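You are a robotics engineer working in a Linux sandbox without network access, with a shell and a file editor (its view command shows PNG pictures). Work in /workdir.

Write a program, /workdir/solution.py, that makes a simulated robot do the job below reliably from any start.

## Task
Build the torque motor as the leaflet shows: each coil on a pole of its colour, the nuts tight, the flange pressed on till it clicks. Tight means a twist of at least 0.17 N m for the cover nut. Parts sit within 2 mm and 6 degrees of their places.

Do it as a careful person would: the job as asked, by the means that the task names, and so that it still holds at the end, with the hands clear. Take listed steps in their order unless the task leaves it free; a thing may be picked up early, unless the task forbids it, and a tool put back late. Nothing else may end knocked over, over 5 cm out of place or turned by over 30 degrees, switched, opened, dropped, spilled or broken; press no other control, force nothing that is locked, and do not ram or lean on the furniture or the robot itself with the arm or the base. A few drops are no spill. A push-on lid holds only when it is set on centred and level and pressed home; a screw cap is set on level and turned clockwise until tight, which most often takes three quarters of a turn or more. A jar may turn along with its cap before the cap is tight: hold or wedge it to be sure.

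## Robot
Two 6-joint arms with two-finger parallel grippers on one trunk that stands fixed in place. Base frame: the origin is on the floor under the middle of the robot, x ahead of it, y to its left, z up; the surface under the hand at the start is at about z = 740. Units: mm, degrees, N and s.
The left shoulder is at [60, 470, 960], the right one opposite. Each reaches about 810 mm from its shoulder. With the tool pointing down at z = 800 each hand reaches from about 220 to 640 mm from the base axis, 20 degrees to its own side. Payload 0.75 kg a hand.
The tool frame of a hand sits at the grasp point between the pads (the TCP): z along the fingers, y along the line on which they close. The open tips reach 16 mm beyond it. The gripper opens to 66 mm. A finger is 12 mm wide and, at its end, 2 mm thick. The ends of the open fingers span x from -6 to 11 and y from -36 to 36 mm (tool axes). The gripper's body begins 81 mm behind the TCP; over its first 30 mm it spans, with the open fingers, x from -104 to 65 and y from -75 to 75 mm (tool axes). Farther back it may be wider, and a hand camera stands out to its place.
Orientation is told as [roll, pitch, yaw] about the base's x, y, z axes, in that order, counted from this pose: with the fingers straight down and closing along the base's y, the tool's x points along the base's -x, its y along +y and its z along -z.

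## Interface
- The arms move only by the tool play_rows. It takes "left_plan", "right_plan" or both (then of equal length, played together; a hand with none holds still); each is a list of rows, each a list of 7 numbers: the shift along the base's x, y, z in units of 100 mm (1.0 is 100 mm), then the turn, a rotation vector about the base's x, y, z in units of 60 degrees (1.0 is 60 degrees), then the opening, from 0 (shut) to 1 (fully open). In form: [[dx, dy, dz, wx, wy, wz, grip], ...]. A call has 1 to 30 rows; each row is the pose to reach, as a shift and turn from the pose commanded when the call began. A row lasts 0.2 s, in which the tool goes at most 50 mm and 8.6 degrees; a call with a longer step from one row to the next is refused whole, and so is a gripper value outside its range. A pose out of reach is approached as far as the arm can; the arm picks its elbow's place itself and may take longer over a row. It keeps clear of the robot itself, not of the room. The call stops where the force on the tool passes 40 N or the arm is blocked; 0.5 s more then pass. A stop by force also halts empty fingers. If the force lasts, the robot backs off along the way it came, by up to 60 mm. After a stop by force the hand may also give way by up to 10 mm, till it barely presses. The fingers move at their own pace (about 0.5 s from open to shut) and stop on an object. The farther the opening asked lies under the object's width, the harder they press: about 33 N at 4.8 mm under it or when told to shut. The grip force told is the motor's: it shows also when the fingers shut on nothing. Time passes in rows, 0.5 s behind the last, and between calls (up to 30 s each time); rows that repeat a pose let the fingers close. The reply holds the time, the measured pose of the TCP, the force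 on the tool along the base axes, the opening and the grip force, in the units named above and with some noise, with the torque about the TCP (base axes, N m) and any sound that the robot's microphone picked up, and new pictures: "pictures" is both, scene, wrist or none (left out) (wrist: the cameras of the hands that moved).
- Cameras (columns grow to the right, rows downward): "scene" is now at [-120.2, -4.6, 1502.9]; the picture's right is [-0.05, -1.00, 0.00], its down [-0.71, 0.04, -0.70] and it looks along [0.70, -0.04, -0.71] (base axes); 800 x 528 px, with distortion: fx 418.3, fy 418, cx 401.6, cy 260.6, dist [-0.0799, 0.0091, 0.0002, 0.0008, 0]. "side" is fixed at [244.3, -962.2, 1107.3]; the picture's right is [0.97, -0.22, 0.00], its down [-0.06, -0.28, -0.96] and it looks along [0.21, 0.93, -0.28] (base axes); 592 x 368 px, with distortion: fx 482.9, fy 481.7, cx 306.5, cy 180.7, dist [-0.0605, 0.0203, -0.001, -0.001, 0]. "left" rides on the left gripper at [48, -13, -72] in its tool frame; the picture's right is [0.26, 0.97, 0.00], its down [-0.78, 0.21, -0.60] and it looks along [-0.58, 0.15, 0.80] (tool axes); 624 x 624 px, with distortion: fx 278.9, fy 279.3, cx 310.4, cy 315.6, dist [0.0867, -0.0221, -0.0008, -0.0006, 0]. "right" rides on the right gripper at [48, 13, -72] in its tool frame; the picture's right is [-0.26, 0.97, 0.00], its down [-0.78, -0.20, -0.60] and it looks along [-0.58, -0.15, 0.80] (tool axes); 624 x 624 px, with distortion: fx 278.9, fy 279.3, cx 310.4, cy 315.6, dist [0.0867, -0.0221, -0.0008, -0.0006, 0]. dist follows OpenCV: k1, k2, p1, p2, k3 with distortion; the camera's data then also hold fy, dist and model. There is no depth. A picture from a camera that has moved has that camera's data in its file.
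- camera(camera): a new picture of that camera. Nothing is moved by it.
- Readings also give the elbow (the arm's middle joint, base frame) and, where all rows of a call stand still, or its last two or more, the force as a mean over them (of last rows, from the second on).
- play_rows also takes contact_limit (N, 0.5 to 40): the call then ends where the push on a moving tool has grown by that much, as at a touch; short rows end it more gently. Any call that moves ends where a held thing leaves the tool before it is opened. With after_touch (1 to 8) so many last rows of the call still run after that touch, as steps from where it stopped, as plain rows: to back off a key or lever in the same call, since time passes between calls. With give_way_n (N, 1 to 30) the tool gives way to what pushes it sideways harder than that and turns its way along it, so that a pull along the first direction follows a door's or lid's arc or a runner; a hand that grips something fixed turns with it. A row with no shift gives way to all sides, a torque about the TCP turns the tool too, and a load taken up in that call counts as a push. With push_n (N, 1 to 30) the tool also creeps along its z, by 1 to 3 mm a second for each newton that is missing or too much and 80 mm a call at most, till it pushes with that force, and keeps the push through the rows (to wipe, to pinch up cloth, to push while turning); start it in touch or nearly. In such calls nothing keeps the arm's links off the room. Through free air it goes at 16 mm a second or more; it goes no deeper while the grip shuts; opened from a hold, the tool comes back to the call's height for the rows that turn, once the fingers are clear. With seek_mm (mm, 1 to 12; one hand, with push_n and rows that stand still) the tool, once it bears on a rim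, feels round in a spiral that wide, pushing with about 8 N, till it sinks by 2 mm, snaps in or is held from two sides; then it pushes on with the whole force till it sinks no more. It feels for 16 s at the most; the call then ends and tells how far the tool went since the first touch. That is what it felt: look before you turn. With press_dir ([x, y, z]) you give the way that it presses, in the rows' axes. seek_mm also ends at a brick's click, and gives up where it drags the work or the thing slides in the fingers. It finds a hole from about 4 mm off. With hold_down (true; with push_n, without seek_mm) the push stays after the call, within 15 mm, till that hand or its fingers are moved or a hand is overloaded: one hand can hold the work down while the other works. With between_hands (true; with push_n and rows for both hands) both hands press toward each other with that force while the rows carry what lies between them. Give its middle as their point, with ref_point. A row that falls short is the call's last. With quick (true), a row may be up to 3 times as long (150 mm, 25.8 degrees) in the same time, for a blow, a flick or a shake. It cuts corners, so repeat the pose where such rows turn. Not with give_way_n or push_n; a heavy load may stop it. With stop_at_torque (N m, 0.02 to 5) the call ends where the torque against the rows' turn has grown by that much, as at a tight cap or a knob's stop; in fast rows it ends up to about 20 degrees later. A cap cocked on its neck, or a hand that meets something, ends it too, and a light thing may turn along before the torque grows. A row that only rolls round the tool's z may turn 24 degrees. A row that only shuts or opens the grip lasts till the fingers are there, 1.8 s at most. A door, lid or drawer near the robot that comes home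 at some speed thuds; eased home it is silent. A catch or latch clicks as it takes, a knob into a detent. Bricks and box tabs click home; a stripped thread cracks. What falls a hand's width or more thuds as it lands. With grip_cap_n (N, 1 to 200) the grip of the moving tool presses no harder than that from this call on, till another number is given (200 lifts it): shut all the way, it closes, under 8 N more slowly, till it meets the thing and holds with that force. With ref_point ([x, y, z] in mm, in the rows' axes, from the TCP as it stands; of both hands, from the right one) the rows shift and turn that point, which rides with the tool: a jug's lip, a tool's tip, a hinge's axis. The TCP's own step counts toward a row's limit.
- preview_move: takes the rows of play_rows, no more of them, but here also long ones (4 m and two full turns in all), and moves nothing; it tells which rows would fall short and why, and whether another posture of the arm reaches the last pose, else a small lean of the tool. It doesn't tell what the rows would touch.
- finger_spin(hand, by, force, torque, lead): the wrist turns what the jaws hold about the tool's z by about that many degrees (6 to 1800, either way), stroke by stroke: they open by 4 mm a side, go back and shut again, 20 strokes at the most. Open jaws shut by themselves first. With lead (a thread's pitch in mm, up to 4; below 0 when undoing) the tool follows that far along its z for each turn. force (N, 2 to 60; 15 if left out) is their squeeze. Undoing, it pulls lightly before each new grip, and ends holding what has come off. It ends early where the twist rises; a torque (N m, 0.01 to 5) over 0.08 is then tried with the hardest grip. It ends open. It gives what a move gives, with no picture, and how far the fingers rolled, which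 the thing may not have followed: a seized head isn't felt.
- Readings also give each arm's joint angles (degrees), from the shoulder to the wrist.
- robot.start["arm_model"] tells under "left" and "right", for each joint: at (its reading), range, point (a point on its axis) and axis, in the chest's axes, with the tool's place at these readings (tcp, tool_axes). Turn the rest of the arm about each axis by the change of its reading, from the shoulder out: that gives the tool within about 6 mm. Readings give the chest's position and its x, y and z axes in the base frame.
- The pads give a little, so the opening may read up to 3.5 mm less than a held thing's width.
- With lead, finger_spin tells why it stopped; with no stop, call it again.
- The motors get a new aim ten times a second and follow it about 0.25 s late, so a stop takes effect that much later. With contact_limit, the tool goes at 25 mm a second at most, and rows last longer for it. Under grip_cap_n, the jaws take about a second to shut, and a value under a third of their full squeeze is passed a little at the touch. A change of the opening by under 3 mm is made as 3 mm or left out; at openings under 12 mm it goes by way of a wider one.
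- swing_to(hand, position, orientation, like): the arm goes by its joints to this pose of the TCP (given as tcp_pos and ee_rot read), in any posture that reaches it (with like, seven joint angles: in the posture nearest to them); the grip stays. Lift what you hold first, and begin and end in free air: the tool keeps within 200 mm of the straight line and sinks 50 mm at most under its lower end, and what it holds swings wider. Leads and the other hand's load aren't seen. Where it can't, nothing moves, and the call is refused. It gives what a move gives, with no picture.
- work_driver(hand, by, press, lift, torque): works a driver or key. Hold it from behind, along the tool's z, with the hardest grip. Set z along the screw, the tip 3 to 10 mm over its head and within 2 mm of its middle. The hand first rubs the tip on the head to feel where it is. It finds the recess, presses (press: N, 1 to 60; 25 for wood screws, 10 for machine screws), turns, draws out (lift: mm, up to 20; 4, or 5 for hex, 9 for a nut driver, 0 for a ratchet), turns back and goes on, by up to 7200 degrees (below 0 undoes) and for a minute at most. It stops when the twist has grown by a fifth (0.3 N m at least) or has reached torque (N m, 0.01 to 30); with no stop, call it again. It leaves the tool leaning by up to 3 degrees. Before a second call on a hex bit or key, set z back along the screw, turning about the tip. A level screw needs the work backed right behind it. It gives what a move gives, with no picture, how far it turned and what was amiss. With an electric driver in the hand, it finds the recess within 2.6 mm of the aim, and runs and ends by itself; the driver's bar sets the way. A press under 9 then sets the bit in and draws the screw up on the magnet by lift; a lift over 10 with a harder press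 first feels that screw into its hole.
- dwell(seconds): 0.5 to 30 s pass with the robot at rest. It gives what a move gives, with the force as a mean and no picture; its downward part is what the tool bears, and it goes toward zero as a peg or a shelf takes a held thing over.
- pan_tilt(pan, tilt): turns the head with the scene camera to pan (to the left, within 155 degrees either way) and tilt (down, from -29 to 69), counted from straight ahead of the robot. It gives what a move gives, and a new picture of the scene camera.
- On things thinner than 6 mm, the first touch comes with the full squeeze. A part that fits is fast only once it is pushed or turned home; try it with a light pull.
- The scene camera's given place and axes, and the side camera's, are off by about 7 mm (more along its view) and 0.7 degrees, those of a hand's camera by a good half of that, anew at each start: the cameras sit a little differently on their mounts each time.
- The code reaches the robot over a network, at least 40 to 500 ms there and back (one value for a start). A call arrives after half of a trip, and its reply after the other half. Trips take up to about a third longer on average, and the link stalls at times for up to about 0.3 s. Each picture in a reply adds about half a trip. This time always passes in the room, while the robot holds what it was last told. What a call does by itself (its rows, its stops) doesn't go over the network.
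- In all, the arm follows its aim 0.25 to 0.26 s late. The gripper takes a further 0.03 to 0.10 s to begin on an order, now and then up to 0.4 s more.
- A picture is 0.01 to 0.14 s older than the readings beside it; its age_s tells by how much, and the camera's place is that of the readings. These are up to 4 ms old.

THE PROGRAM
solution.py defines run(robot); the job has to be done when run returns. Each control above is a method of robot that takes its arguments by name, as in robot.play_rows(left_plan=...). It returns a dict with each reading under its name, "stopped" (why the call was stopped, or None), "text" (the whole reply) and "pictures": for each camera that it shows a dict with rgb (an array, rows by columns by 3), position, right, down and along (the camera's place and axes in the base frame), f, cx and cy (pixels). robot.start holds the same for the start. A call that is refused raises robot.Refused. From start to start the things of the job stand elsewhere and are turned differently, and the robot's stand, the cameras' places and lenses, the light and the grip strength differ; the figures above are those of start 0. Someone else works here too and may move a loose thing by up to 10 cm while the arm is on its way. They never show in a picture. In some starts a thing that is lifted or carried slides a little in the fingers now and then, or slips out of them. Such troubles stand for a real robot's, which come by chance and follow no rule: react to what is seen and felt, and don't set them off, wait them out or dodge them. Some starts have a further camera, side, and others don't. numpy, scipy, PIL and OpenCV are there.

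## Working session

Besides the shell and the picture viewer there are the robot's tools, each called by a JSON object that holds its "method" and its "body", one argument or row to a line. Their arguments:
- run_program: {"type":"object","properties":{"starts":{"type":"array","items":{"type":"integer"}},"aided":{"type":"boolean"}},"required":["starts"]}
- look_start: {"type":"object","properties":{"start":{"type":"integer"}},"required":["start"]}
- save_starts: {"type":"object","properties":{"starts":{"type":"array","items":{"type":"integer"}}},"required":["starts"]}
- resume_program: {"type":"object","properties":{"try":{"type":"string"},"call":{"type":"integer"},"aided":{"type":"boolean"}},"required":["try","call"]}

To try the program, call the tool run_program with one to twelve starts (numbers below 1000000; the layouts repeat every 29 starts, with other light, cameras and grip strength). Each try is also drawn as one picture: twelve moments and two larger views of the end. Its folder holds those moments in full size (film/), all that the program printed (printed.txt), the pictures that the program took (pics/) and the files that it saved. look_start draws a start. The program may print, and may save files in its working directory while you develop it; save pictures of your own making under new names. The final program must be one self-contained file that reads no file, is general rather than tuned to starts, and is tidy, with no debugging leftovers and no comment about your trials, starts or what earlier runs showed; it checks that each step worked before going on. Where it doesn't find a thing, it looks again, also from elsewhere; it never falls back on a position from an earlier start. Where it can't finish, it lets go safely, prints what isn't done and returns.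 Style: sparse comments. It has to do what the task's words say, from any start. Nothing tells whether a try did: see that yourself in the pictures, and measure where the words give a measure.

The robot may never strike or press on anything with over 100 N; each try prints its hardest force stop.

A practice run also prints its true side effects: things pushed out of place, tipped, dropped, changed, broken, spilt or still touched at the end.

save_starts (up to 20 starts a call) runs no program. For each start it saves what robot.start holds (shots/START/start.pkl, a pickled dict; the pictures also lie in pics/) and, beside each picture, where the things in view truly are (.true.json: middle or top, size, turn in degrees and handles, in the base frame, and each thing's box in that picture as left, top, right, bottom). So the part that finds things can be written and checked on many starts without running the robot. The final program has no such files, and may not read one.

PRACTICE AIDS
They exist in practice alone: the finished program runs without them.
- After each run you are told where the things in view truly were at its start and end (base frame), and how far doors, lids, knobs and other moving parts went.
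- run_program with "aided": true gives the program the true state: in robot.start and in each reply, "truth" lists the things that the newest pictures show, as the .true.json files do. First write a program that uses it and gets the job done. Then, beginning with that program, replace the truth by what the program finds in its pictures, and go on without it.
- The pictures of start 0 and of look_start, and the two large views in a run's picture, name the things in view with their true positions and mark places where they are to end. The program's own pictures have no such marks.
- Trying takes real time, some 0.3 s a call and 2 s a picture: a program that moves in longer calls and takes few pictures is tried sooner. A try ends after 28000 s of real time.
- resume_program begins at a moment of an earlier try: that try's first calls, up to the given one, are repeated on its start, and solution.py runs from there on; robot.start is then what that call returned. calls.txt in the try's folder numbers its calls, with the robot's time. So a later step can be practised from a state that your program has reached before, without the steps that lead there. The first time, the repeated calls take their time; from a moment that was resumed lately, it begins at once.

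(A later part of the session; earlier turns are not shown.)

```bash
cd /workdir; cat dev/src/20_vision.py dev/src/25_parts.py
```

```text
# ---------------------------------------------------------------- pictures and shapes

def sample(image, uv):
    flat = np.ascontiguousarray(uv, np.float32).reshape(-1, 2)
    padded = np.resize(flat, (len(flat) // 1000 + 1, 1000, 2))
    values = cv2.remap(image, padded, None, cv2.INTER_LINEAR, borderMode=cv2.BORDER_CONSTANT)
    return values.reshape(-1, *image.shape[2:])[:len(flat)].reshape(*uv.shape[:-1], *image.shape[2:])


def grid(*axes):
    return np.stack(np.meshgrid(*axes, indexing='ij'), -1).reshape(-1, len(axes))


def circle(r, z, n=24):
    a = (np.arange(n) + 0.5) * 2 * np.pi / n
    return np.c_[r * np.cos(a), r * np.sin(a), np.full(n, z)]


def span(reach, step):
    return np.arange(-int(reach / step), int(reach / step) + 1) * float(step)


def grain_of(lab):
    """Per pixel, the direction of its edge as a doubled angle, with a length of up to 1."""
    gx, gy = (cv2.Sobel(lab, -1, dx, 1 - dx, scale=1 / 8) for dx in (1, 0))
    xx, yy, xy = (cv2.GaussianBlur((a * b).sum(2), (0, 0), 0.8) for a, b in ((gx, gx), (gy, gy), (gx, gy)))
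    return np.dstack([xx - yy, 2 * xy]) / (xx + yy + 6)[..., None]


class Picture:
    """A camera picture with its lens, its pose (R, t) and the pixels that nothing of the robot hides."""

    def __init__(self, data):
        self.focal = np.array([data['f'], data.get('fy', data['f'])])
        self.centre = np.array([data['cx'], data['cy']])
        self.lens = np.array(data.get('dist', np.zeros(5)), float)
        self.R = Rotation.from_matrix(np.array([data['right'], data['down'], data['along']]).T).as_matrix()
        self.t = np.array(data['position'], float)
        self.lab = cv2.GaussianBlur(cv2.cvtColor(np.asarray(data['rgb'], np.float32) / 255, cv2.COLOR_RGB2Lab), (0, 0), 0.7)
        self.free = np.pad(np.ones(np.array(self.lab.shape[:2]) - 8, np.float32), 4)
        self.grain = grain_of(self.lab)
        self.blurred = {0: self.grain}

    def distort(self, x):
        k1, k2, p1, p2, k3 = self.lens
        a, b = x[..., 0], x[..., 1]
        r2 = np.minimum(a * a + b * b, 3.0)
        gain = 1 + r2 * (k1 + r2 * (k2 + r2 * k3))
        bent = [a * gain + 2 * p1 * a * b + p2 * (r2 + 2 * a * a), b * gain + p1 * (r2 + 2 * b * b) + 2 * p2 * a * b]
        return np.stack(bent, -1) * self.focal + self.centre

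    def project(self, P):
        X = (P - self.t) @ self.R
        return self.distort(X[..., :2] / np.maximum(X[..., 2:], 1.0))

    def blank(self, P):
        """Takes the outline of these points out of what may be looked at."""
        mask = np.zeros(self.free.shape, np.uint8)
        pixels = self.project(P[(P - self.t) @ self.R[:, 2] > 12]).round().astype(np.int32)
        cv2.fillConvexPoly(mask, cv2.convexHull(pixels), 1)
        self.free[cv2.dilate(mask, np.ones((9, 9))) > 0] = 0

    def colour(self, P):
        """The name of the colour that most of these points have."""
        uv = self.project(P)
        lab = sample(self.lab, uv)[sample(self.free, uv) > 0.99]
        if len(lab) < 4:
            return None
        light, a, b = np.median(lab, 0)
        if np.hypot(a, b) < 16:
            return 'dark' if light < 55 else 'pale'
        return ['green', 'blue', 'red', 'orange', 'yellow', 'green'][np.digitize(deg(np.arctan2(b, a)), [-140, -30, 53, 80, 116])]

    def outline(self, P, T):
        """Pixels and unit normals of edge points P with tangents T."""
        uv = self.project(P)
        d = self.project(P + 0.1 * T) - uv
        return uv, d[..., ::-1] * [1, -1] / (norm(d, axis=-1, keepdims=True) + 1e-9)

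    def agreement(self, uv, normals, blur=0):
        """Per point, how well the picture's edges run the expected way: 1 along, 0 no edge, -1 across."""
        if blur not in self.blurred:
            self.blurred[blur] = cv2.GaussianBlur(self.grain, (0, 0), blur)
        x, y = normals[..., 0], normals[..., 1]
        grain = sample(self.blurred[blur], uv)
        return (grain[..., 0] * (x * x - y * y) + grain[..., 1] * 2 * x * y) * sample(self.free, uv)

    def edges(self, uv, normals, reach):
        """Shift along each normal to the best colour edge, and that edge's strength."""
        steps = np.arange(-reach - 1, reach + 1.01, 0.5)
        across = uv[:, None] + steps[:, None] * normals[:, None]
        along = normals[:, None, ::-1] * [1, -1]
        profile = sum(sample(self.lab, across + k * along) for k in (-1, 0, 1)) / 3
        slope, steps = norm(profile[:, 2:] - profile[:, :-2], axis=2), steps[1:-1]
        peak = (slope[:, 1:-1] >= slope[:, :-2]) & (slope[:, 1:-1] > slope[:, 2:])
        merit = peak * np.sqrt(slope[:, 1:-1]) * np.exp(-0.5 * (steps[1:-1] / reach) ** 2)
        k, i = merit.argmax(1) + 1, np.arange(len(uv))
        a, b, c = slope[i, k - 1], slope[i, k], slope[i, k + 1]
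        return steps[k] + 0.5 * np.clip(0.5 * (a - c) / np.minimum(a - 2 * b + c, -1e-6), -1, 1), b * peak.any(1)


def hidden(P, eye, solids):
    """Which points lie behind upright cylinders (x, y, radius, bottom, top)."""
    x, y, r, z0, z1 = np.reshape(solids, (-1, 5)).T
    d = eye - P
    ox, oy, dz = P[:, :1] - x, P[:, 1:2] - y, np.where(np.abs(d[:, 2:]) < 1e-6, 1e-6, d[:, 2:])
    a, b = (d[:, :2] ** 2).sum(1, keepdims=True) + 1e-9, ox * d[:, :1] + oy * d[:, 1:2]
    root = np.sqrt(np.maximum(b * b - a * (ox * ox + oy * oy - (r - 0.15) ** 2), 0))
    za, zb = (z0 + 0.15 - P[:, 2:]) / dz, (z1 - 0.15 - P[:, 2:]) / dz
    near = np.maximum(np.maximum((-b - root) / a, np.minimum(za, zb)), 0)
    return (np.minimum(np.minimum((-b + root) / a, np.maximum(za, zb)), 1) > near).any(1)


class Shape:
    """Upright cylinders (x, y, radius, bottom, top) and the circles (x, y, radius, height) that show on them."""

    def __init__(self, solids=(), circles=(), spacing=2.5, masks=()):
        self.solids, self.circles, self.spacing = list(solids), list(circles), spacing
        self.masks = self.solids + list(masks)

    def points(self, eye):
        """Edge points seen from `eye`, with their tangents."""
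        P, T = [], []
        for x, y, r, z in self.circles:
            rim = circle(1, 0, int(np.clip(2 * np.pi * r / self.spacing, 8, 120)))
            P.append(r * rim + [x, y, z])
            T.append(np.cross(UP, rim))
        for x, y, r, z0, z1 in self.solids:
            d = eye[:2] - [x, y]
            heights = np.arange(z0 + 2, z1 - 1.5, self.spacing)
            for sign in (-1, 1) if norm(d) > 1.2 * r else ():
                P.append(polar(r, bearing_of(d) + sign * np.arccos(r / norm(d))) + [x, y, 0] + heights[:, None] * UP)
                T.append(np.tile(UP, (len(heights), 1)))
        P, T = np.vstack(P), np.vstack(T)
        seen = ~hidden(P, eye, self.masks)
        return P[seen], T[seen]


def placed(picture, shape, R, t):
    P, T = shape.points((picture.t - t) @ R)
    return P @ R.T + t, T @ R.T


def search(picture, shape, R, t, shifts, blur=0):
    """How well the shape's edges show with it shifted by each of `shifts`."""
    P, T = placed(picture, shape, R, t)
    uv, normals = picture.outline(P, T)
    scores = [picture.agreement(picture.project(P + part[:, None]), normals, blur).mean(1)
              for part in np.array_split(shifts, len(shifts) * len(P) // 200000 + 1)]
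    return np.concatenate(scores)


class Fit:
    """A shape's pose refined on the picture's edges; `doubt` is the prior spread (mm, degrees) along `axes`."""

    def __init__(self, picture, shape, R, t, doubt, axes=EYE, reaches=(4, 3, 2, 2), pivot=(0, 0, 0)):
        basis = np.kron(np.eye(2), axes) * np.r_[doubt[:3], rad(doubt[3:])]
        total = np.zeros(6)
        self.R, self.t, self.support, self.count, self.in_view = R, t, 0.0, 0, 0.0
        for reach in reaches:
            P, T = placed(picture, shape, self.R, self.t)
            uv, normals = picture.outline(P, T)
            free = sample(picture.free, uv) > 0.99
            if free.sum() < 12:
                self.support = 0.0
                return
            P, uv, normals = P[free], uv[free], normals[free]
            shift, strength = picture.edges(uv, normals, reach)
            middle = self.t + self.R @ pivot
            moves = np.stack([((picture.project(P + 0.05 * e) - uv) * normals).sum(1) / 0.05 for e in EYE], 1)
            J = np.c_[moves, np.cross(P - middle, moves)]
            A, step = J @ basis, np.zeros(6)
            for _ in range(5):
                miss = shift - A @ step
                weight = np.clip(strength / 4 - 0.4, 0, 1) / (1 + (miss / (reach / 4)) ** 2) ** 2 / (reach / 4) ** 2
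                step = np.linalg.solve(A.T @ (A * weight[:, None]) + np.eye(6), A.T @ (weight * shift) - total)
            total += step
            move = basis @ step
            self.R = turn(move[3:]) @ self.R
            self.t = middle + move[:3] - self.R @ pivot
            self.support, self.count = np.mean((np.abs(miss) < 0.8) & (strength > 2.5)), len(P)
            self.in_view = free.mean()
            self.information = J.T @ (J * weight[:, None])


def round_things(picture, height, radii, middle, reach, cell, most):
    """Places on the table around `middle` where level circles of these radii show at this height, best first."""
    xs, ys = (x + span(reach, cell) for x in middle[:2])
    uv = picture.project(grid(xs, ys, [TABLE + height])).reshape(len(xs), len(ys), 2)
    grain = grain_of(sample(picture.lab, uv)) * cv2.erode(sample(picture.free, uv), np.ones((3, 3)))[..., None]
    x, y = np.meshgrid(*[span(max(radii) + 3 * cell, cell)] * 2)
    ring = sum(np.exp(-0.5 * ((np.hypot(x, y) - r) / (0.8 * cell)) ** 2) for r in radii)
    waves = [ring * wave(2 * np.arctan2(y, x)) / ring.sum() for wave in (np.cos, np.sin)]
    score = sum(cv2.filter2D(grain[..., k], -1, waves[k], borderType=cv2.BORDER_CONSTANT) for k in (0, 1))
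    i, j = np.nonzero((score == cv2.dilate(score, np.ones((9, 9)))) & (score > 0.3))
    return [np.array([xs[i[k]], ys[j[k]], TABLE]) for k in np.argsort(-score[i, j])[:most]]


# ---------------------------------------------------------------- the parts

def rings(*sizes, at=(0, 0)):
    return [(at[0], at[1], *size) for size in sizes]


def on_table(xy):
    return np.array([xy[0], xy[1], TABLE])


POLES = [polar(46, k * np.pi / 3) for k in range(6)]
STUDS = [polar(70, np.pi / 2 + k * 2 * np.pi / 3) for k in range(3)]
CENTRE = np.zeros(3)


@dataclass(eq=False)
class Kind:
    """A kind of part. Heights count from its foot; `peg` and `seat` from the table."""
    name: str
    shape: Shape
    face: tuple     # height and radii of the circles seen from above
    tints: list     # radius, height and possible colours of rings on it
    body: list      # radius, bottom and top of the cylinders that it fills
    width: float    # between the pads
    grip: float     # height at which it is gripped
    peg: float      # height of its foot where it meets what it slides onto
    seat: float     # height of its foot where the sliding ends
    weight: float = 0.3

    @property
    def radius(self):
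        return max(r for r, _, _ in self.body)

    @property
    def height(self):
        return max(top for _, _, top in self.body)

    def solids(self, t, margin=0.0):
        return [(t[0], t[1], r + margin, t[2] + z0, t[2] + z1) for r, z0, z1 in self.body]


COIL_SHAPE = Shape(rings((14.6, 2, 22)), rings((15, 23.5), (8.15, 23.2), (15, 1.2)), 1.5)
COLOURS = {'red': ('red',), 'yellow': ('yellow', 'orange'), 'blue': ('blue',)}
COILS = [Kind(colour + ' coil', COIL_SHAPE, (23.5, (15, 8.15)), [(10.5, 23.5, shades), (13, 23.5, shades)], [(15, 0, 24)],
              width=30, grip=15, peg=41, seat=16) for colour, shades in COLOURS.items()]
BEARING = Kind('ball bearing', Shape((), rings((15.9, 9.1), (13.25, 10), (9.1, 10), (6.45, 8.85)), 1.5),
               (9.5, (15.9, 13.25, 9.1, 6.45)), [(11.2, 10, ('red', 'orange')), (4, 5, ('green', 'dark', 'pale'))], [(16, 0, 10)],
               width=32, grip=8, peg=65.5, seat=44)
ROTOR = Kind('magnet rotor', Shape((), rings((58, 7.65), (55.4, 7.7), (31.3, 7.7), (20, 35.7), (11, 42.5)), 2.5,
                                   rings((21, 8, 35), (12, 35, 42))),
             (7.7, (58, 55.4, 31.3)), [(45, 7.7, ('dark', 'pale'))], [(58, 0, 8), (21, 8, 36), (12, 36, 43)],
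             width=42, grip=22, peg=65.5, seat=44, weight=2.2)
COVER = Kind('motor cover', Shape(rings((27.9, 6, 19)), rings((82, 5.3), (27.9, 5.9), (27.9, 19.5), (21.8, 19.5))),
             (19.5, (27.9, 21.8)), [(25, 19.5, ('dark', 'pale'))], [(82, 0, 6), (28, 6, 20)],
             width=56, grip=14, peg=80, seat=56, weight=1.0)
BRASS = ('yellow', 'orange', 'pale')
NUT = Kind('cover nut', Shape(rings((11.8, 9.1, 18.6), (7.2, 0, 9.1)), rings((11.8, 18.6), (3.3, 18.6), (11.8, 9.1), (7.2, 0)), 1.5),
           (18.6, (11.8, 3.3)), [(6, 18.6, BRASS), (9.5, 18.6, BRASS)], [(7.5, 0, 9), (12, 9, 19)],
           width=25, grip=13, peg=73, seat=67)
FLANGE = Kind('output flange', Shape(rings((27, 0, 14.1)), rings((27, 14.1), (27, 6.7), (27, 0.5)), 2),
              (14.1, (27,)), [(r, 14.1, ('red', 'orange', 'yellow')) for r in (8, 24)], [(27, 0, 15)],
              width=54, grip=9, peg=86.5, seat=80, weight=0.8)
COVER_HOLES = Shape((), [(*stud[:2], 3.45, 4.9) for stud in STUDS], 1.2, rings((28, 6, 20)))
NUT_TIGHT = 61.5


@dataclass(eq=False)
class Part:
    """A part that stands on the table; only the cover has a yaw."""
    kind: Kind
    t: np.ndarray
    yaw: float = 0.0


def locate(picture, kind, near, reach):
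    shifts = grid(span(reach, 1), span(reach, 1), [-3, 0, 3] if reach > 5 else [0])
    scores = search(picture, kind.shape, EYE, on_table(near), shifts)
    return Fit(picture, kind.shape, EYE, on_table(near) + shifts[scores.argmax()], [2, 2, 3, 0.6, 0.6, 0.01])


def looks_like(picture, kind, fit, least):
    return fit.support > least and all(picture.colour(fit.t + circle(r, z) @ fit.R.T) in shades for r, z, shades in kind.tints)


def scan(picture, middle, reach):
    """The parts that a picture shows on the table around `middle`."""
    found, parts = [], []
    for kinds, most in ((COILS, 10), ([NUT], 8), ([BEARING], 3), ([FLANGE], 3), ([ROTOR], 2), ([COVER], 2)):
        for t in round_things(picture, *kinds[0].face, middle, reach, 1.5, most):
            fit = locate(picture, kinds[0], t, 3)
            if fit.in_view > 0.55:
                found += [(fit.support, Part(kind, on_table(fit.t))) for kind in kinds if looks_like(picture, kind, fit, 0.6)]
    for _, part in sorted(found, key=lambda f: -f[0]):
        if not any(overlap(part, other) for other in parts):
            parts.append(part)
    return parts


def overlap(a, b):
    return norm(a.t - b.t) < 0.8 * (a.kind.radius + b.kind.radius)


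def cover_yaw(picture, fit):
    """The turn about its axis that makes the cover's holes match the picture."""
    yaws = rad(np.arange(0, 120, 0.5))
    scores = [search(picture, COVER_HOLES, fit.R @ turn(UP * yaw), fit.t, np.zeros((1, 3)))[0] for yaw in yaws]
    return fit.R @ turn(UP * yaws[np.argmax(scores)])
```

```bash
cd /workdir; cat dev/src/30_hand.py dev/src/40_motor.py dev/src/50_plan.py
```

```text
# ---------------------------------------------------------------- hand cameras

class Fingers:
    """The two fingers in tool axes; y counts outward from the pad."""
    LINES = np.array([[(8.84, 3.68, 13.19), (17.01, 20.84, -26.86)], [(4.09, 0.04, 16.58), (0.84, 0.12, 16.37)],
                      [(-2.79, 0.34, 13.03), (-24.72, 6.47, -47.27)]])
    WEDGE = np.array([(7.7, 0, 16.8), (-2, 0, 16.8), (7.9, 2.4, 16.8), (-2, 2.4, 16.8), (-27.3, 7.2, -54.3), (19.5, 5.7, -39),
                      (19.8, 26.7, -40.5), (-22, 26.7, -40.5)])
    KNUCKLE = np.array([(19.5, 5.7, -39), (19.8, 26.7, -40.5), (28.8, 5.7, -49), (26, 50, -47), (26, 90, -70), (-30, 90, -75),
                        (-18.6, 7.4, -59), (-27.3, 7.2, -54.3), (-25, 10, -85), (19.7, 28, -59.5)])

    def __init__(self, opening):
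        self.opening = opening

    def both(self, P):
        return [(P + [0, self.opening / 2, 0]) * [1, sign, 1] for sign in (-1, 1)]

    def points(self, eye):
        P, T = [], []
        for sign, lines in zip((-1, 1), self.both(self.LINES)):
            for (a, b), n, way in zip(lines, (24, 6, 24), (-1, 1, 1)):
                P.append(np.linspace(a, b, n))
                T.append(np.tile((b - a) / norm(b - a) * sign * way, (n, 1)))
        return np.vstack(P), np.vstack(T)

    def blank(self, picture):
        """Takes the fingers out of a picture whose pose is given in tool axes."""
        for corners in self.both(self.WEDGE) + self.both(self.KNUCKLE):
            pairs = np.array(list(itertools.combinations(corners, 2)))
            picture.blank(np.linspace(pairs[:, 0], pairs[:, 1], 12).reshape(-1, 3))

    def hull(self):
        """Points on the fingers and on the gripper's body."""
        edges = [np.linspace(self.WEDGE[a], self.WEDGE[b], 12) for a, b in ((0, 5), (1, 4), (2, 6), (3, 7))]
        faces = [(edges[a] + edges[b]) / 2 for a, b in ((0, 1), (2, 3))]
        body = [(x, y, -81) for x in (-30, 0, 30) for y in np.linspace(-75, 75, 9)]
        body += [(x, y, -81) for x in (-104, -70, 48, 65) for y in (-22, 0, 22)]
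        return np.vstack(self.both(np.vstack(edges + faces)) + [body])


def find_mount(data, side, opening):
    """The hand camera's pose in tool axes, measured on the fingers' outline, and how well that fitted."""
    s = 1 if side == 'left' else -1
    picture, fingers = Picture(data), Fingers(opening)
    picture.R = Rotation.from_matrix([[0.256 * s, -0.7758, -0.5767], [0.9667, 0.2055 * s, 0.1528 * s],
                                      [0, -0.5966, 0.8025]]).as_matrix()
    picture.t = np.array([48.3, -12.8 * s, -72.5])
    P, T = fingers.points(picture.t)
    normals, shifts = picture.outline(P, T)[1], grid(*[span(12, 1)] * 3)
    shade = np.minimum(cv2.GaussianBlur(picture.lab[..., 0], (0, 0), 1.5), 45)
    uv = picture.project(P + shifts[:, None])
    contrast = (sample(shade, uv - 3 * normals) - sample(shade, uv + 3 * normals)).mean(1)
    fit = Fit(picture, fingers, EYE, shifts[contrast.argmax()], [3, 3, 3, 0.25, 0.25, 0.25], pivot=picture.t)
    return fit.R.T @ picture.R, (picture.t - fit.t) @ fit.R, fit.support


GRIP_POINT = np.array([2.5, 0.0, 11.0])


def gripping(point, R):
    return point - R @ GRIP_POINT, R


def clearance(P, solids):
    """The least distance from points to upright cylinders."""
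    x, y, r, z0, z1 = np.reshape(solids, (-1, 5)).T
    out, over = np.hypot(P[:, :1] - x, P[:, 1:2] - y) - r, P[:, 2:] - z1
    return (np.hypot(np.maximum(out, 0), np.maximum(over, 0)) + np.minimum(np.maximum(out, over), 0)).min(initial=99)


class Hand(Arm):
    """An arm with its camera and the part that it holds, whose pose (R, t) is kept in tool axes."""

    def __init__(self, link, side):
        super().__init__(link, side)
        self.mount = self.kind = self.held = None
        self.measure_mount(link.reading['pictures'][side])

    def measure_mount(self, data):
        R, t, support = find_mount(data, self.side, self.opening)
        if self.mount is None or support > self.mount_support:
            self.mount, self.mount_support = (R, t), support

    def look(self):
        self.play([], pictures='wrist')
        picture = Picture(self.link.reading['pictures'][self.side])
        picture.R, picture.t = self.mount
        Fingers(self.opening).blank(picture)
        picture.R, picture.t = self.R @ self.mount[0], self.P + self.R @ self.mount[1]
        picture.hand, picture.q, picture.tool = self, self.q, (self.P, self.R)
        return picture

    def efforts(self, point, opening, solids, lean, headings, rise, back=np.inf):
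        """For each heading, how awkward it is to grip at `point` and to lift by `rise`; inf where it can't be done."""
        hull, costs = Fingers(opening).hull(), np.full(len(headings), np.inf)
        solids = np.array([s for s in solids if np.hypot(*(point[:2] - s[:2])) < 170 + s[2]])
        for i, heading in enumerate(headings):
            swing = abs(wrap(heading - self.outward(point)))
            if swing > rad(126):
                continue
            P, R = gripping(point, attitude(heading, lean))
            stretch = max(self.stretch(P, R), self.stretch(P + rise * UP, R))
            if 215 < stretch < MOST_STRETCH:
                body = hull @ R.T + P
                # The leaflet leans away from the line `back`.
                room = min(clearance(body, solids), (back + 0.45 * (body[:, 2] - TABLE) - body[:, 0]).min())
                if room > 0.5:
                    costs[i] = abs(deg(lean)) / 6 + max(0, stretch - 572) / 5 + 25 / min(room, 10) + swing
        return costs

    def reaches(self, point, R):
        q = self.inverse(*gripping(point, R))
        return q is not None and q[4] > rad(12)

    def foot(self):
        return self.P + self.R @ self.held[1]

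    def carrying(self, point, R):
        """The pose near the attitude R in which the held part stands upright with its foot at `point`."""
        R = righting(R @ self.held[0][:, 2]) @ R
        return point - R @ self.held[1], R

    def holds(self):
        return self.kind is not None and abs(self.opening - self.kind.width + 1) < 3.5

    def let_go(self):
        opening = FULL_OPEN if self.kind is None else self.kind.width + 5
        self.play([self.order(self.q)] if self.aim else [])
        self.kind, self.held, self.load = None, None, 0.0
        self.play([], opening)


# ---------------------------------------------------------------- the motor and the arms' calibration

def stator_body():
    body = rings((82, 0, 16), (9, 16, 44), (6, 44, 65.5))
    for pole in POLES:
        body += rings((8, 16, 41), at=pole)
    for stud in STUDS:
        body += rings((5.5, 16, 56), (3, 56, 73), at=stud)
    return body


def stator_outline():
    solids = rings((9, 16, 43.7), (6, 43.7, 64.9))
    circles = rings((81.8, 15.95), (81.8, 2), (9, 43.7), (6, 64.9))
    for pole in POLES:
        solids += rings((7.95, 16, 40.5), at=pole)
        circles += rings((19.55, 16), (7.95, 40.5), at=pole)
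    for stud in STUDS:
        solids += rings((5.4, 16, 55.5), (3, 55.5, 72), at=stud)
        circles += rings((5.4, 55.5), (2, 73.1), at=stud)
    return solids, circles


class Calibration:
    """Finds each arm's encoder offsets, and the stator's places (x, y, yaw), from what the hand cameras saw."""

    def __init__(self, hands):
        self.hands, self.sightings, self.places = hands, [], []

    def add(self, picture, fit, of_stator):
        spread = np.linalg.inv(fit.information + 1e-6 * np.eye(6)) * 4 + np.diag(np.r_[[0.7] * 3, rad([0.15] * 3)] ** 2)
        rows = list(range(6)) if of_stator else [2, 3, 4]
        weights = np.linalg.cholesky(np.linalg.inv(spread[np.ix_(rows, rows)])).T @ np.eye(6)[rows]
        P, R = picture.tool
        self.sightings.append((picture.hand, picture.q, R.T @ fit.R, (fit.t - P) @ R, weights,
                               len(self.places) - 1 if of_stator else None))

    def solve(self):
        for _ in range(3):
            x = np.concatenate([hand.offsets for hand in self.hands] + self.places)
            prior = np.r_[np.full(12, 1 / rad(1.6)), np.zeros(len(x) - 12)]
            A, b = [np.diag(prior + 1e-4)], [-prior * x]
            for hand, q, R_seen, t_seen, weights, index in self.sightings:
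                P, R, J = hand.true(q)
                place = np.zeros(3) if index is None else self.places[index]
                tilt = righting((R @ R_seen)[:, 2]).T if index is None else R @ R_seen @ turn(-UP * place[2])
                miss = weights @ np.r_[P + R @ t_seen - on_table(place), rotvec(tilt)]
                D, first = np.zeros((6, len(x))), 6 * self.hands.index(hand)
                D[:, first:first + 6] = np.vstack([J[:3] + np.cross(J[3:].T, R @ t_seen).T, J[3:]])
                if index is not None:
                    D[[0, 1, 5], 12 + 3 * index + np.arange(3)] = -1
                trust = 1 / np.sqrt(1 + miss @ miss / 30)
                A.append(trust * weights @ D)
                b.append(-trust * miss)
            x = x + np.linalg.lstsq(np.vstack(A), np.concatenate(b), rcond=None)[0]
            for k, hand in enumerate(self.hands):
                hand.offsets = x[6 * k:6 * k + 6]
            self.places = list(x[12:].reshape(-1, 3))
        for hand in self.hands:
            hand.update()


class Motor:
    """The stator, where it stands, and the parts that sit on it as (kind, foot in its own axes)."""

    def __init__(self, calibration):
        self.calibration, self.fitted = calibration, []
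        self.votes = np.zeros((len(POLES), len(COLOURS)))

    @property
    def t(self):
        return on_table(self.calibration.places[-1])

    @property
    def yaw(self):
        return self.calibration.places[-1][2]

    def at(self, point):
        return self.t + turn(UP * self.yaw) @ point

    def solids(self):
        own = stator_body() + [solid for kind, foot in self.fitted for solid in kind.solids(foot)]
        return [(*self.at([x, y, 0])[:2], r, TABLE + z0, TABLE + z1) for x, y, r, z0, z1 in own]

    def shape(self, masks=()):
        """The edges that show on the motor as far as it is built; the cover's plate is clear."""
        (solids, circles), masks = stator_outline(), rings((81.8, 0, 16)) + list(masks)
        for kind, foot in self.fitted:
            solids += [(*foot[:2], r, foot[2] + z0, foot[2] + z1) for _, _, r, z0, z1 in kind.shape.solids]
            circles += [(*foot[:2], r, foot[2] + z) for _, _, r, z in kind.shape.circles]
            masks += [(x, y, r - 0.6, z0, z1 - 1) for x, y, r, z0, z1 in kind.solids(foot) if r < 80]
        return Shape(solids, circles, 3, masks)

    def find(self, picture, near, reach, cell=1.5):
        """The best fit of the motor within `reach` of a place, at any turn; None if nothing is like it."""
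        shape, shifts, fits = self.shape(), grid(span(6, 3), span(6, 3), [0]), []
        for t in round_things(picture, 16, (81.8,), near, reach + 90, cell, 3):
            base = Fit(picture, Shape((), rings((81.8, 16), (81.8, 2)), 3, rings((81.8, 0, 16))), EYE, t, [6, 6, 6, 2, 2, 0.01],
                       reaches=(6, 4, 3))
            guesses = []
            for R in (base.R @ turn(UP * yaw) for yaw in rad(np.arange(0, 120, 4))):
                scores = search(picture, shape, R, base.t, shifts, blur=2)
                guesses.append((scores.max(), R, base.t + shifts[scores.argmax()]))
            fits += [Fit(picture, shape, R, t, [4, 4, 4, 2, 2, 2], reaches=(8, 6, 4, 3, 2, 2))
                     for _, R, t in sorted(guesses, key=lambda g: -g[0])[:5]]
        fit = max(fits, key=lambda fit: fit.support * fit.in_view, default=None)
        if fit is None or fit.support < 0.48:
            return None
        if self.calibration.places:
            fit.R = fit.R @ turn(UP * rad(120) * np.round(wrap(self.yaw - bearing_of(fit.R[:, 0])) / rad(120)))
        return fit

    def sight(self, picture, masks=()):
        """The motor's fit close to where it is known to be."""
        shape, R, t = self.shape(masks), turn(UP * self.yaw), self.t
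        for shifts, blur in ((grid(span(6, 2), span(6, 2), span(4, 2)), 2), (grid(*[span(2, 1)] * 3), 0)):
            t = t + shifts[search(picture, shape, R, t, shifts, blur).argmax()]
        return Fit(picture, shape, R, t, [1.5, 1.5, 1.5, 0.5, 0.5, 0.7], reaches=(4, 3, 2, 2), pivot=UP * 40)

    def note(self, picture, fit, moved=False):
        if moved or not self.calibration.places:
            self.calibration.places.append(np.r_[fit.t[:2], bearing_of(fit.R[:, 0])])
        self.calibration.add(picture, fit, True)
        self.calibration.solve()

    def read_colours(self, picture, fit):
        for votes, pole in zip(self.votes, POLES):
            P = pole + circle(16.5, 16.2)
            P = P[~hidden(P, (picture.t - fit.t) @ fit.R, self.shape().masks)]
            colour = picture.colour(fit.t + P @ fit.R.T)
            votes += [colour in shades for shades in COLOURS.values()]

    def free_seats(self, kind):
        if kind in COILS:
            seats = [pole for pole, votes in zip(POLES, self.votes) if COILS[votes.argmax()] is kind]
        else:
            seats = STUDS if kind is NUT else [CENTRE]
        return [seat for seat in seats if not any(k is kind and norm((foot - seat)[:2]) < 1 for k, foot in self.fitted)]


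# ---------------------------------------------------------------- which hand does what, and how it leans

LEANS = rad([0, 8, 16, 22, 28, 34, 40, 45, 50])
HEADINGS = rad(np.arange(0, 360, 10))
HAND_OVER = 12.0


@dataclass
class Move:
    """One hand takes a part with the attitude `take` and brings it with the attitude `give` to a seat or a spot."""
    cost: float
    hand: Hand
    part: Part
    take: np.ndarray
    give: np.ndarray
    seat: np.ndarray = None
    spot: np.ndarray = None


class Planner:
    """Finds the easiest way to bring a part of one kind to one of its seats."""

    def __init__(self, work, kind):
        self.work, self.kind, self.motor = work, kind, work.motor
        self.known = {}

    def costs(self, hand, lean, t, shift=0.0, but=None):
        """Per heading, the effort of gripping the part with its foot at t."""
        kind, key = self.kind, (hand.side, lean, *t, shift, but)
            on_motor = t[2] > TABLE
            solids = self.motor.solids() + [s for p in self.work.loose if p is not but for s in p.kind.solids(p.t, 2)]
            opening = min(kind.width + (5 if on_motor else 12), FULL_OPEN)
            rise = kind.peg - kind.seat + 8 if on_motor else kind.height + 25 - kind.grip
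            back = np.inf if on_motor else max(t[0] + kind.radius + 15, self.motor.t[0] + 95 - 0.15 * abs(t - self.motor.t)[1])
            self.known[key] = hand.efforts(t + kind.grip * UP, opening, solids, lean, HEADINGS + shift, rise, back)

    def pair(self, hand, lean, part, t, yaw=None):
        """The cheapest move of a part to t, turned to `yaw` (in thirds of a turn) if that is given; or None."""
        shift = 0.0 if yaw is None else yaw - part.yaw
        total = self.costs(hand, lean, part.t, but=part)[:, None]
        if not np.isfinite(total).any():
            return None
        total = total + self.costs(hand, lean, t, shift, but=part if t[2] == TABLE else None)
        if yaw is not None:
            k = np.arange(len(HEADINGS))
            total = np.where((k[:, None] - k) % 12 == 0, total, np.inf)
        for index in np.argsort(total, axis=None)[:8]:
            i, j = np.unravel_index(index, total.shape)
            take, give = attitude(HEADINGS[i], lean), attitude(HEADINGS[j] + shift, lean)
            grip = self.kind.grip * UP
            if np.isfinite(total[i, j]) and hand.reaches(part.t + grip, take) and hand.reaches(t + grip, give):
                return Move(total[i, j] + (hand is not self.work.busy), hand, part, take, give)
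        return None

    def direct(self, part, grips):
        moves = []
        for _, hand, lean, seat in grips:
            move = self.pair(hand, lean, part, self.motor.at(seat + self.kind.seat * UP),
                             self.motor.yaw if self.kind is COVER else None)
            if move:
                move.seat = seat
                moves.append(move)
        return min(moves, key=lambda move: move.cost, default=None)

    def spots(self, part, hands):
        """Free places on the table, the roomiest and handiest first."""
        edge = self.work.table_edge
        others = [s for p in self.work.loose if p is not part for s in p.kind.solids(p.t)] + self.motor.solids()[:1]
        options = []
        for x, y in grid(*[np.arange(a, b, 12) for a, b in zip(edge.min(0), edge.max(0))]):
            t = on_table((x, y))
            room = clearance(t[None], others) - self.kind.radius
            if room > 14 and cv2.pointPolygonTest(edge, (x, y), True) > 0.7 * self.kind.radius:
                far = [norm((t - hand.shoulder)[:2]) for hand in hands]
                options.append((300 / min(room, 45) + sum(max(0, d - 520) / 12 + max(0, 330 - d) / 6 for d in far), t))
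        return [t for _, t in sorted(options, key=lambda o: o[0])]

    def relay(self, part, grips):
        """The cheapest move of a part to a spot from where it can be brought to its seat."""
        takers, moves = sorted(grips, key=lambda g: g[0])[:4], []
        for hand in self.work.hands:
            leans = [lean for lean in LEANS if np.isfinite(self.costs(hand, lean, part.t, but=part)).any()][:3]
            for t in self.spots(part, (hand, takers[0][1]))[:8] if leans else ():
                move = min(filter(None, (self.pair(hand, lean, part, t) for lean in leans)), key=lambda m: m.cost, default=None)
                after = move and self.direct(Part(part.kind, t, part.yaw + heading_of(move.give) - heading_of(move.take)), takers)
                if after:
                    move.spot, move.cost = t, 0.4 * move.cost + after.cost + HAND_OVER
                    moves.append(move)
        return min(moves, key=lambda move: move.cost, default=None)

    def best(self, parts, may_relay):
        kind = self.kind
        grips = [(self.costs(hand, lean, self.motor.at(seat + kind.seat * UP)).min(), hand, lean, seat)
                 for hand in self.work.hands for lean in LEANS for seat in self.motor.free_seats(kind)]
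        grips = [grip for grip in grips if np.isfinite(grip[0])]
        if not grips:
            raise Trouble(f'no hand reaches the seat of the {kind.name}')
        moves = list(filter(None, (self.direct(part, grips) for part in parts)))
        ideal = 2 * min(grip[0] for grip in grips)
        if not moves or may_relay and min(move.cost for move in moves) > ideal + HAND_OVER + 3:
            moves += filter(None, (self.relay(part, grips) for part in parts))
        if not moves:
            raise Trouble(f'no way was found to bring the {kind.name} to its seat')
        return min(moves, key=lambda move: move.cost)


def widest_stroke(hands, point, solids):
    """The hand, lean and run of headings that turn a nut at `point` farthest with the least effort."""
    options = []
    for hand, lean in itertools.product(hands, LEANS):
        headings = hand.outward(point) + rad(np.arange(120, -121, -4))
        costs = hand.efforts(point, NUT.width + 9, solids, lean, headings, 8)
        fine = [cost < deg(lean) / 6 + 14 and hand.reaches(point, attitude(h, lean)) for cost, h in zip(costs, headings)]
        runs = [list(run) for good, run in itertools.groupby(range(len(fine)), fine.__getitem__) if good]
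        run = max(runs, key=len, default=[])
        if len(run) > 4:
            options.append((400 / len(run) + costs[run].mean(), hand, lean, headings[run]))
    if not options:
        raise Trouble('no hand can turn a nut')
    return min(options, key=lambda o: o[0])[1:]
```

```bash
cd /workdir; cat dev/src/60_work.py
```

```text
# ---------------------------------------------------------------- the work

STEPS = [(COILS[0], 2), (COILS[1], 2), (COILS[2], 2), (BEARING, 1), (ROTOR, 1), (COVER, 1), (NUT, 3), (FLANGE, 1)]
FLOOR = TABLE + 135


class Missing(Trouble):
    """A part is not where it was seen."""


class Work:
    def __init__(self, robot):
        self.link = Link(robot)
        self.hands = self.link.arms = [Hand(self.link, side) for side in ('left', 'right')]
        self.calibration = Calibration(self.hands)
        self.motor = Motor(self.calibration)
        self.loose, self.table_edge = [], None
        self.busy = None

    # ---- looking

    def lookout(self, hand, y=470):
        hand.travel(np.array([330, y * np.sign(hand.shoulder[1]), TABLE + 230]), attitude(0, rad(12)), FLOOR, opening=FULL_OPEN)

    def use(self, hand):
        if self.busy not in (None, hand):
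            self.lookout(self.busy)
        self.busy = hand

    def view(self, hand, target, distance, swing=0.0, least=0.0):
        """A picture of a place from about `distance`, or None if this hand can't get there."""
        for lean in LEANS[LEANS >= least]:
            R = attitude(hand.outward(target) + swing, lean)
            P = target - R @ [-20, 0, distance]
            if P[2] > TABLE + 120 and 230 < hand.stretch(P, R) < 592 and hand.inverse(P, R) is not None:
                self.use(hand)
                hand.travel(P, R, FLOOR)
                return hand.look()
        return None

    def observe(self, picture, middle, reach):
        for part in scan(picture, middle, reach):
            known = any(other.kind is part.kind and norm(other.t - part.t) < 12 for other in self.loose)
            if not known and norm(part.t - self.motor.t) > 75 + part.kind.radius:
                self.loose = [other for other in self.loose if not overlap(part, other)] + [part]

    def spot_motor(self):
        for pan, tilt in ((None, None), (0, 45), (-20, 50), (20, 50)):
            if pan is not None:
                self.link.call('pan_tilt', pan=pan, tilt=tilt)
            else:
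                self.link.call('camera', camera='scene')
            fit = self.motor.find(Picture(self.link.reading['pictures']['scene']), [520, 0], 380, cell=2.5)
            if fit:
                return fit.t
        raise Trouble('the stator was not found')

    def study_motor(self, hand, near):
        """Looks at the stator from several sides, which also calibrates the arm."""
        seen = 0
        for distance, swing, least in ((170, 0, 0), (130, 0.9, 0), (130, -0.9, 0), (130, 0, 0.45), (200, 0.4, 0.2)):
            picture = self.view(hand, on_table(near) + 30 * UP, distance, swing, least)
            fit = picture and self.motor.find(picture, near, 110)
            if fit:
                self.motor.note(picture, fit, moved=bool(self.calibration.places) and norm(fit.t - self.motor.t) > (15 if seen else 45))
                self.motor.read_colours(picture, fit)
                near, seen = self.motor.t, seen + 1
        if seen < 2:
            raise Trouble(f'the {hand.side} hand did not see the stator')

    def survey(self, hand):
        self.use(hand)
        for y in (150, 470):
            self.lookout(hand, y)
            self.observe(hand.look(), hand.P + [140, 0, 0], 300)
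        self.busy = None

    def prepare(self):
        for hand in self.hands:
            self.lookout(hand)
            hand.look()
            hand.measure_mount(self.link.reading['pictures'][hand.side])
        near = self.spot_motor()
        for hand in sorted(self.hands, key=lambda hand: norm(hand.shoulder - near)):
            self.study_motor(hand, near)
            near = self.motor.t
            self.survey(hand)
        if any(len(self.motor.free_seats(kind)) != 2 for kind in COILS):
            raise Trouble('the colours of the poles were not made out')
        things = [part.t + circle(part.kind.radius, 0) for part in self.loose] + [self.motor.t + circle(82, 0)]
        self.table_edge = cv2.convexHull(np.vstack(things)[:, :2].astype(np.float32))[:, 0]

    def of_kind(self, kind):
        return [part for part in self.loose if part.kind is kind]

    def hunt(self, kind, near=None):
        """Looks for one more part of a kind: around the place where it was last, then everywhere."""
        had = len(self.of_kind(kind))
        places = ([] if near is None else [near]) + [on_table(xy) for xy in grid([560, 380], [0, 220, -220, 440, -440])]
        for place, swing in itertools.product(places, (0.0, 0.8)):
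            hand = min(self.hands, key=lambda hand: norm(hand.shoulder - place))
            picture = self.view(hand, on_table(place), 230, swing)
            if picture:
                self.observe(picture, place, 250)
            if len(self.of_kind(kind)) > had:
                return
        if not had:
            raise Trouble(f'no {kind.name} was found')

    # ---- taking and putting down

    def approach(self, move):
        """Brings the hand over the part and measures it; returns the picture and the fit."""
        hand, part, kind = move.hand, move.part, move.part.kind
        self.use(hand)
        hand.travel(*gripping(part.t + UP * (kind.height + 25), move.take), FLOOR, opening=FULL_OPEN)
        picture = hand.look()
        fit = locate(picture, kind, part.t, 16)
        if not looks_like(picture, kind, fit, 0.45) or abs(fit.t[2] - TABLE) > 7:
            self.loose.remove(part)
            raise Missing(part.t)
        part.t = on_table(fit.t)
        if kind is COVER:
            fit.R = cover_yaw(picture, fit)
            part.yaw = bearing_of(fit.R[:, 0])
        self.observe(picture, part.t, 110)
        return picture, fit

    def pick(self, hand, part, R, picture, fit):
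        kind = part.kind
        above, there = (gripping(fit.t + UP * z, R) for z in (kind.height + 12, kind.grip))
        hand.go(above, opening=min(kind.width + 12, FULL_OPEN))
        hand.settle(*above, GRIP_POINT, side=1.5, height=4, tilt=1.5, tries=6)
        hand.go(there, speed=8)
        if hand.settle(*there, GRIP_POINT, side=1.0, height=1.2, tilt=1.0, tries=8) > 3:
            raise Trouble(f'the fingers did not get around the {kind.name}')
        hand.play([], 0)
        t = (fit.t - hand.P) @ hand.R
        hand.kind, hand.held = kind, (hand.R.T @ (fit.R if kind is COVER else EYE), t - [0, t[1], 0])
        if not hand.holds():
            hand.let_go()
            raise Trouble(f'the fingers missed the {kind.name}')
        self.loose.remove(part)
        hand.load = kind.weight
        hand.lift(25)
        self.calibration.add(picture, fit, False)
        self.calibration.solve()

    def in_hand(self, hand, picture):
        """Measures how the part sits between the fingers."""
        kind, R, t = hand.kind, hand.R @ hand.held[0], hand.foot()
        shifts = grid(span(6, 1), [0], span(6, 1)) @ hand.R.T
        t = t + shifts[search(picture, kind.shape, R, t, shifts).argmax()]
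        fit = Fit(picture, kind.shape, R, t, [1.5, 0.7, 1.5, 1.5, 3, 0.01], axes=hand.R, pivot=UP * kind.grip)
        if fit.support < 0.35:
            raise Trouble(f'the {kind.name} does not sit well in the fingers')
        hand.held = hand.R.T @ fit.R, (fit.t - hand.P) @ hand.R
        return fit

    def put_down(self, hand, spot, R):
        kind = hand.kind
        hand.travel(*hand.carrying(spot + 14 * UP, R), FLOOR)
        hand.go(hand.carrying(spot - 5 * UP, R), speed=6, learn=False)
        self.loose.append(Part(kind, on_table(hand.foot()), bearing_of((hand.R @ hand.held[0])[:, 0])))
        hand.let_go()
        hand.lift(35)

    def fetch(self, kind):
        """Ends with a part of this kind in the hand that can bring it to its seat."""
        may_relay = True
        for _ in range(8):
            if not self.of_kind(kind):
                self.hunt(kind)
            move = Planner(self, kind).best(self.of_kind(kind), may_relay)
            try:
                picture, fit = self.approach(move)
            except Missing as missing:
                self.hunt(kind, missing.args[0])
                continue
            better = Planner(self, kind).best([move.part], may_relay)
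            if better.hand is not move.hand or abs(slant(-better.take[:, 2]) - slant(-move.take[:, 2])) > 10:
                continue
            self.pick(better.hand, better.part, better.take, picture, fit)
            if better.spot is None:
                return better
            self.put_down(better.hand, better.spot, better.give)
            may_relay = False
        raise Trouble(f'the {kind.name} could not be taken')

    # ---- fitting

    def sight_motor(self, picture, kind, foot):
        """The motor's fit in a picture in which a part with its foot at `foot` hides some of it."""
        own = (foot - self.motor.t) @ turn(UP * self.motor.yaw)
        fit = self.motor.sight(picture, [s for s in kind.solids(own, 1) if s[2] < 80])
        if fit.support < 0.3:
            raise Trouble('the motor is not where it was')
        return fit

    def slide_on(self, hand, seat, R, aside):
        """One try at sliding the held part onto its peg."""
        kind = hand.kind
        picture = hand.look()
        motor = self.sight_motor(picture, kind, self.in_hand(hand, picture).t)
        if kind is COVER:
            R = turn(UP * wrap(bearing_of(motor.R[:, 0]) - bearing_of((hand.R @ hand.held[0])[:, 0]), rad(120))) @ hand.R

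        def pose(height):
            return hand.carrying(motor.t + motor.R @ (seat + aside + UP * height), R)

        def height():
            return (hand.foot() - motor.t) @ motor.R[:, 2]

        # The last millimetres are made by the shoulder alone, as the other joints then add no error.
        arc = hand.J[:3, 1] + np.cross(hand.J[3:, 1], hand.R @ hand.held[1])
        P, R = pose(kind.peg)
        hand.settle(P + 2.5 * arc / arc[2], R, hand.held[1], spin=0.6 if kind is COVER else 3, along=arc)
        trace('over', (hand.foot() - motor.t) @ motor.R - seat)
        for depth in (4, 7):
            if height() > kind.peg - 2.5:
                hand.follow([hand.q + SHOULDER * (kind.peg - depth - height()) / arc[2]], learn=False)
                trace('in', (hand.foot() - motor.t) @ motor.R - seat)
        before = kind.peg - 1
        while before - height() > 1.0:
            before = height()
            hand.go(pose(max(before - 9, kind.seat - 5)), speed=5, learn=False)
            trace('down', (hand.foot() - motor.t) @ motor.R - seat)
            if height() < kind.seat + 1.2:
                break
        if height() < kind.seat + 3:
            return True
        hand.go(pose(kind.peg + 9), speed=8, learn=False)
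        return False

    def insert(self, move):
        hand, kind, R = move.hand, move.hand.kind, move.give
        hand.travel(*hand.carrying(self.motor.at(move.seat + UP * (kind.peg + 8)), R), FLOOR)
        for aside in [CENTRE] * 3 + [polar(0.8, a) for a in rad([0, 180, 90, 270])]:
            if self.slide_on(hand, move.seat, R, aside):
                hand.let_go()
                hand.lift(30)
                return
        raise Trouble(f'the {kind.name} did not go on')

    def measure(self, hand, kind, foot):
        """The fit of a part that should sit on the motor with its foot at `foot`, and by how much it is higher."""
        picture = hand.look()
        motor = self.sight_motor(picture, kind, self.motor.at(foot))
        shape = Shape(kind.shape.solids, kind.shape.circles, kind.shape.spacing,
                      kind.shape.masks + [(x - foot[0], y - foot[1], r, z0 - foot[2], z1 - foot[2])
                                          for x, y, r, z0, z1 in self.motor.shape().masks])
        t, shifts = motor.t + motor.R @ foot, grid([0], [0], np.arange(-4, 14, 0.5))
        t = t + shifts[search(picture, shape, motor.R, t, shifts).argmax()]
        fit = Fit(picture, shape, motor.R, t, [0.5, 0.5, 2, 1.5, 1.5, 0.01], reaches=(3, 2, 2))
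        fit.high = (fit.t - motor.t) @ motor.R[:, 2] - foot[2]
        trace('measured', kind.name, (fit.t - motor.t) @ motor.R - foot, round(slant(motor.R.T @ fit.R[:, 2]), 1), round(fit.support, 2))
        show(fit, 'measure ' + kind.name)
        return fit

    def tighten(self, seat):
        hand, lean, headings = widest_stroke(self.hands, self.motor.at(seat + UP * (NUT_TIGHT + NUT.grip)), self.motor.solids())
        middle = headings.mean()
        trace('stroke', hand.side, deg(lean), deg(headings[[0, -1]]))
        self.use(hand)
        hand.travel(*gripping(self.motor.at(seat + UP * (NUT.seat + 40)), attitude(middle, lean)), FLOOR, opening=FULL_OPEN)
        fit = self.measure(hand, NUT, seat + NUT.seat * UP)
        top, rolled, tight = fit.t + NUT.grip * UP, 0.0, 0
        travel = NUT.seat + fit.high - NUT_TIGHT

        def poses(run):
            point = top - UP * min(rolled / 360, travel)
            return [gripping(point, attitude(heading, lean)) for heading in run]

        hand.go(gripping(top + 15 * UP, attitude(middle, lean)), opening=NUT.width + 9)
        hand.go(*poses([middle]), speed=8)
        hand.settle(*poses([middle])[0], GRIP_POINT, side=1, height=1.5, tilt=1, tries=6)
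        while tight < 3:
            if rolled > 3600:
                raise Trouble('a nut did not get tight')
            run = headings if rolled / 360 < travel - 1 and not tight else headings[np.abs(headings - middle) < rad(23)]
            now = heading_of(hand.R)
            hand.go(*poses(np.linspace(now, now + wrap(run[0] - middle) - wrap(now - middle), 2 + int(abs(run[0] - middle - wrap(now - middle)) / rad(7.5)))[1:]), opening=NUT.width + 9)
            try:
                hand.go(*poses(np.linspace(run[0], run[-1], 2 + int((run[0] - run[-1]) / rad(7.5)))[1:]), opening=0, learn=False, stop_at_torque=0.2)
            except Stopped:
                tight += 1
            rolled += deg(wrap(run[0] - middle) - wrap(heading_of(hand.R) - middle))
            trace('rolled', round(rolled), (hand.P + hand.R @ GRIP_POINT - top) @ attitude(heading_of(hand.R)), hand.opening, hand.torque, round(hand.torque @ hand.R[:, 2], 2), peek(hand))
        hand.play([], NUT.width + 9)
        hand.lift(30)
        self.measure(hand, NUT, seat + NUT_TIGHT * UP)

    def press_flange(self, hand, R):
        tip = np.array([3, 0, 16.5]) if slant(-R[:, 2]) < 4 else np.array([7.5, 0, 16.5])
        fit = self.measure(hand, FLANGE, FLANGE.seat * UP)
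        top = fit.t + 14.2 * UP
        hand.go((top + 8 * UP - R @ tip, R), opening=0)
        hand.settle(top + 4 * UP - R @ tip, R, tip, side=1, height=2, tries=6)
        q, clicks = hand.inverse(top - R @ tip, R, hand.q), self.link.clicks
        for push in (4, 10, 16, 22, 28, 33):
            hand.play([hand.order(q, SHOULDER, push)] * 3)
            trace('press', push, hand.P + hand.R @ tip - top, self.link.reading[hand.side + '_force'], self.link.clicks)
            if self.link.clicks > clicks:
                break
        hand.play([hand.order(q, 0, 0)])
        hand.lift(30)
        hand.play([], FULL_OPEN)
        self.measure(hand, FLANGE, FLANGE.seat * UP)

    def fit(self, kind):
        move = self.fetch(kind)
        self.insert(move)
        foot = move.seat + kind.seat * UP
        self.measure(move.hand, kind, foot)
        if kind is NUT:
            self.tighten(move.seat)
            foot = move.seat + NUT_TIGHT * UP
        if kind is FLANGE:
            self.press_flange(move.hand, move.give)
        self.motor.fitted.append((kind, foot))

    def build(self):
        if self.table_edge is None:
            self.prepare()
        for kind, count in STEPS:
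            while sum(k is kind for k, _ in self.motor.fitted) < count:
                self.fit(kind)
        self.use(None)


def run(robot):
    Work(robot).build()
```

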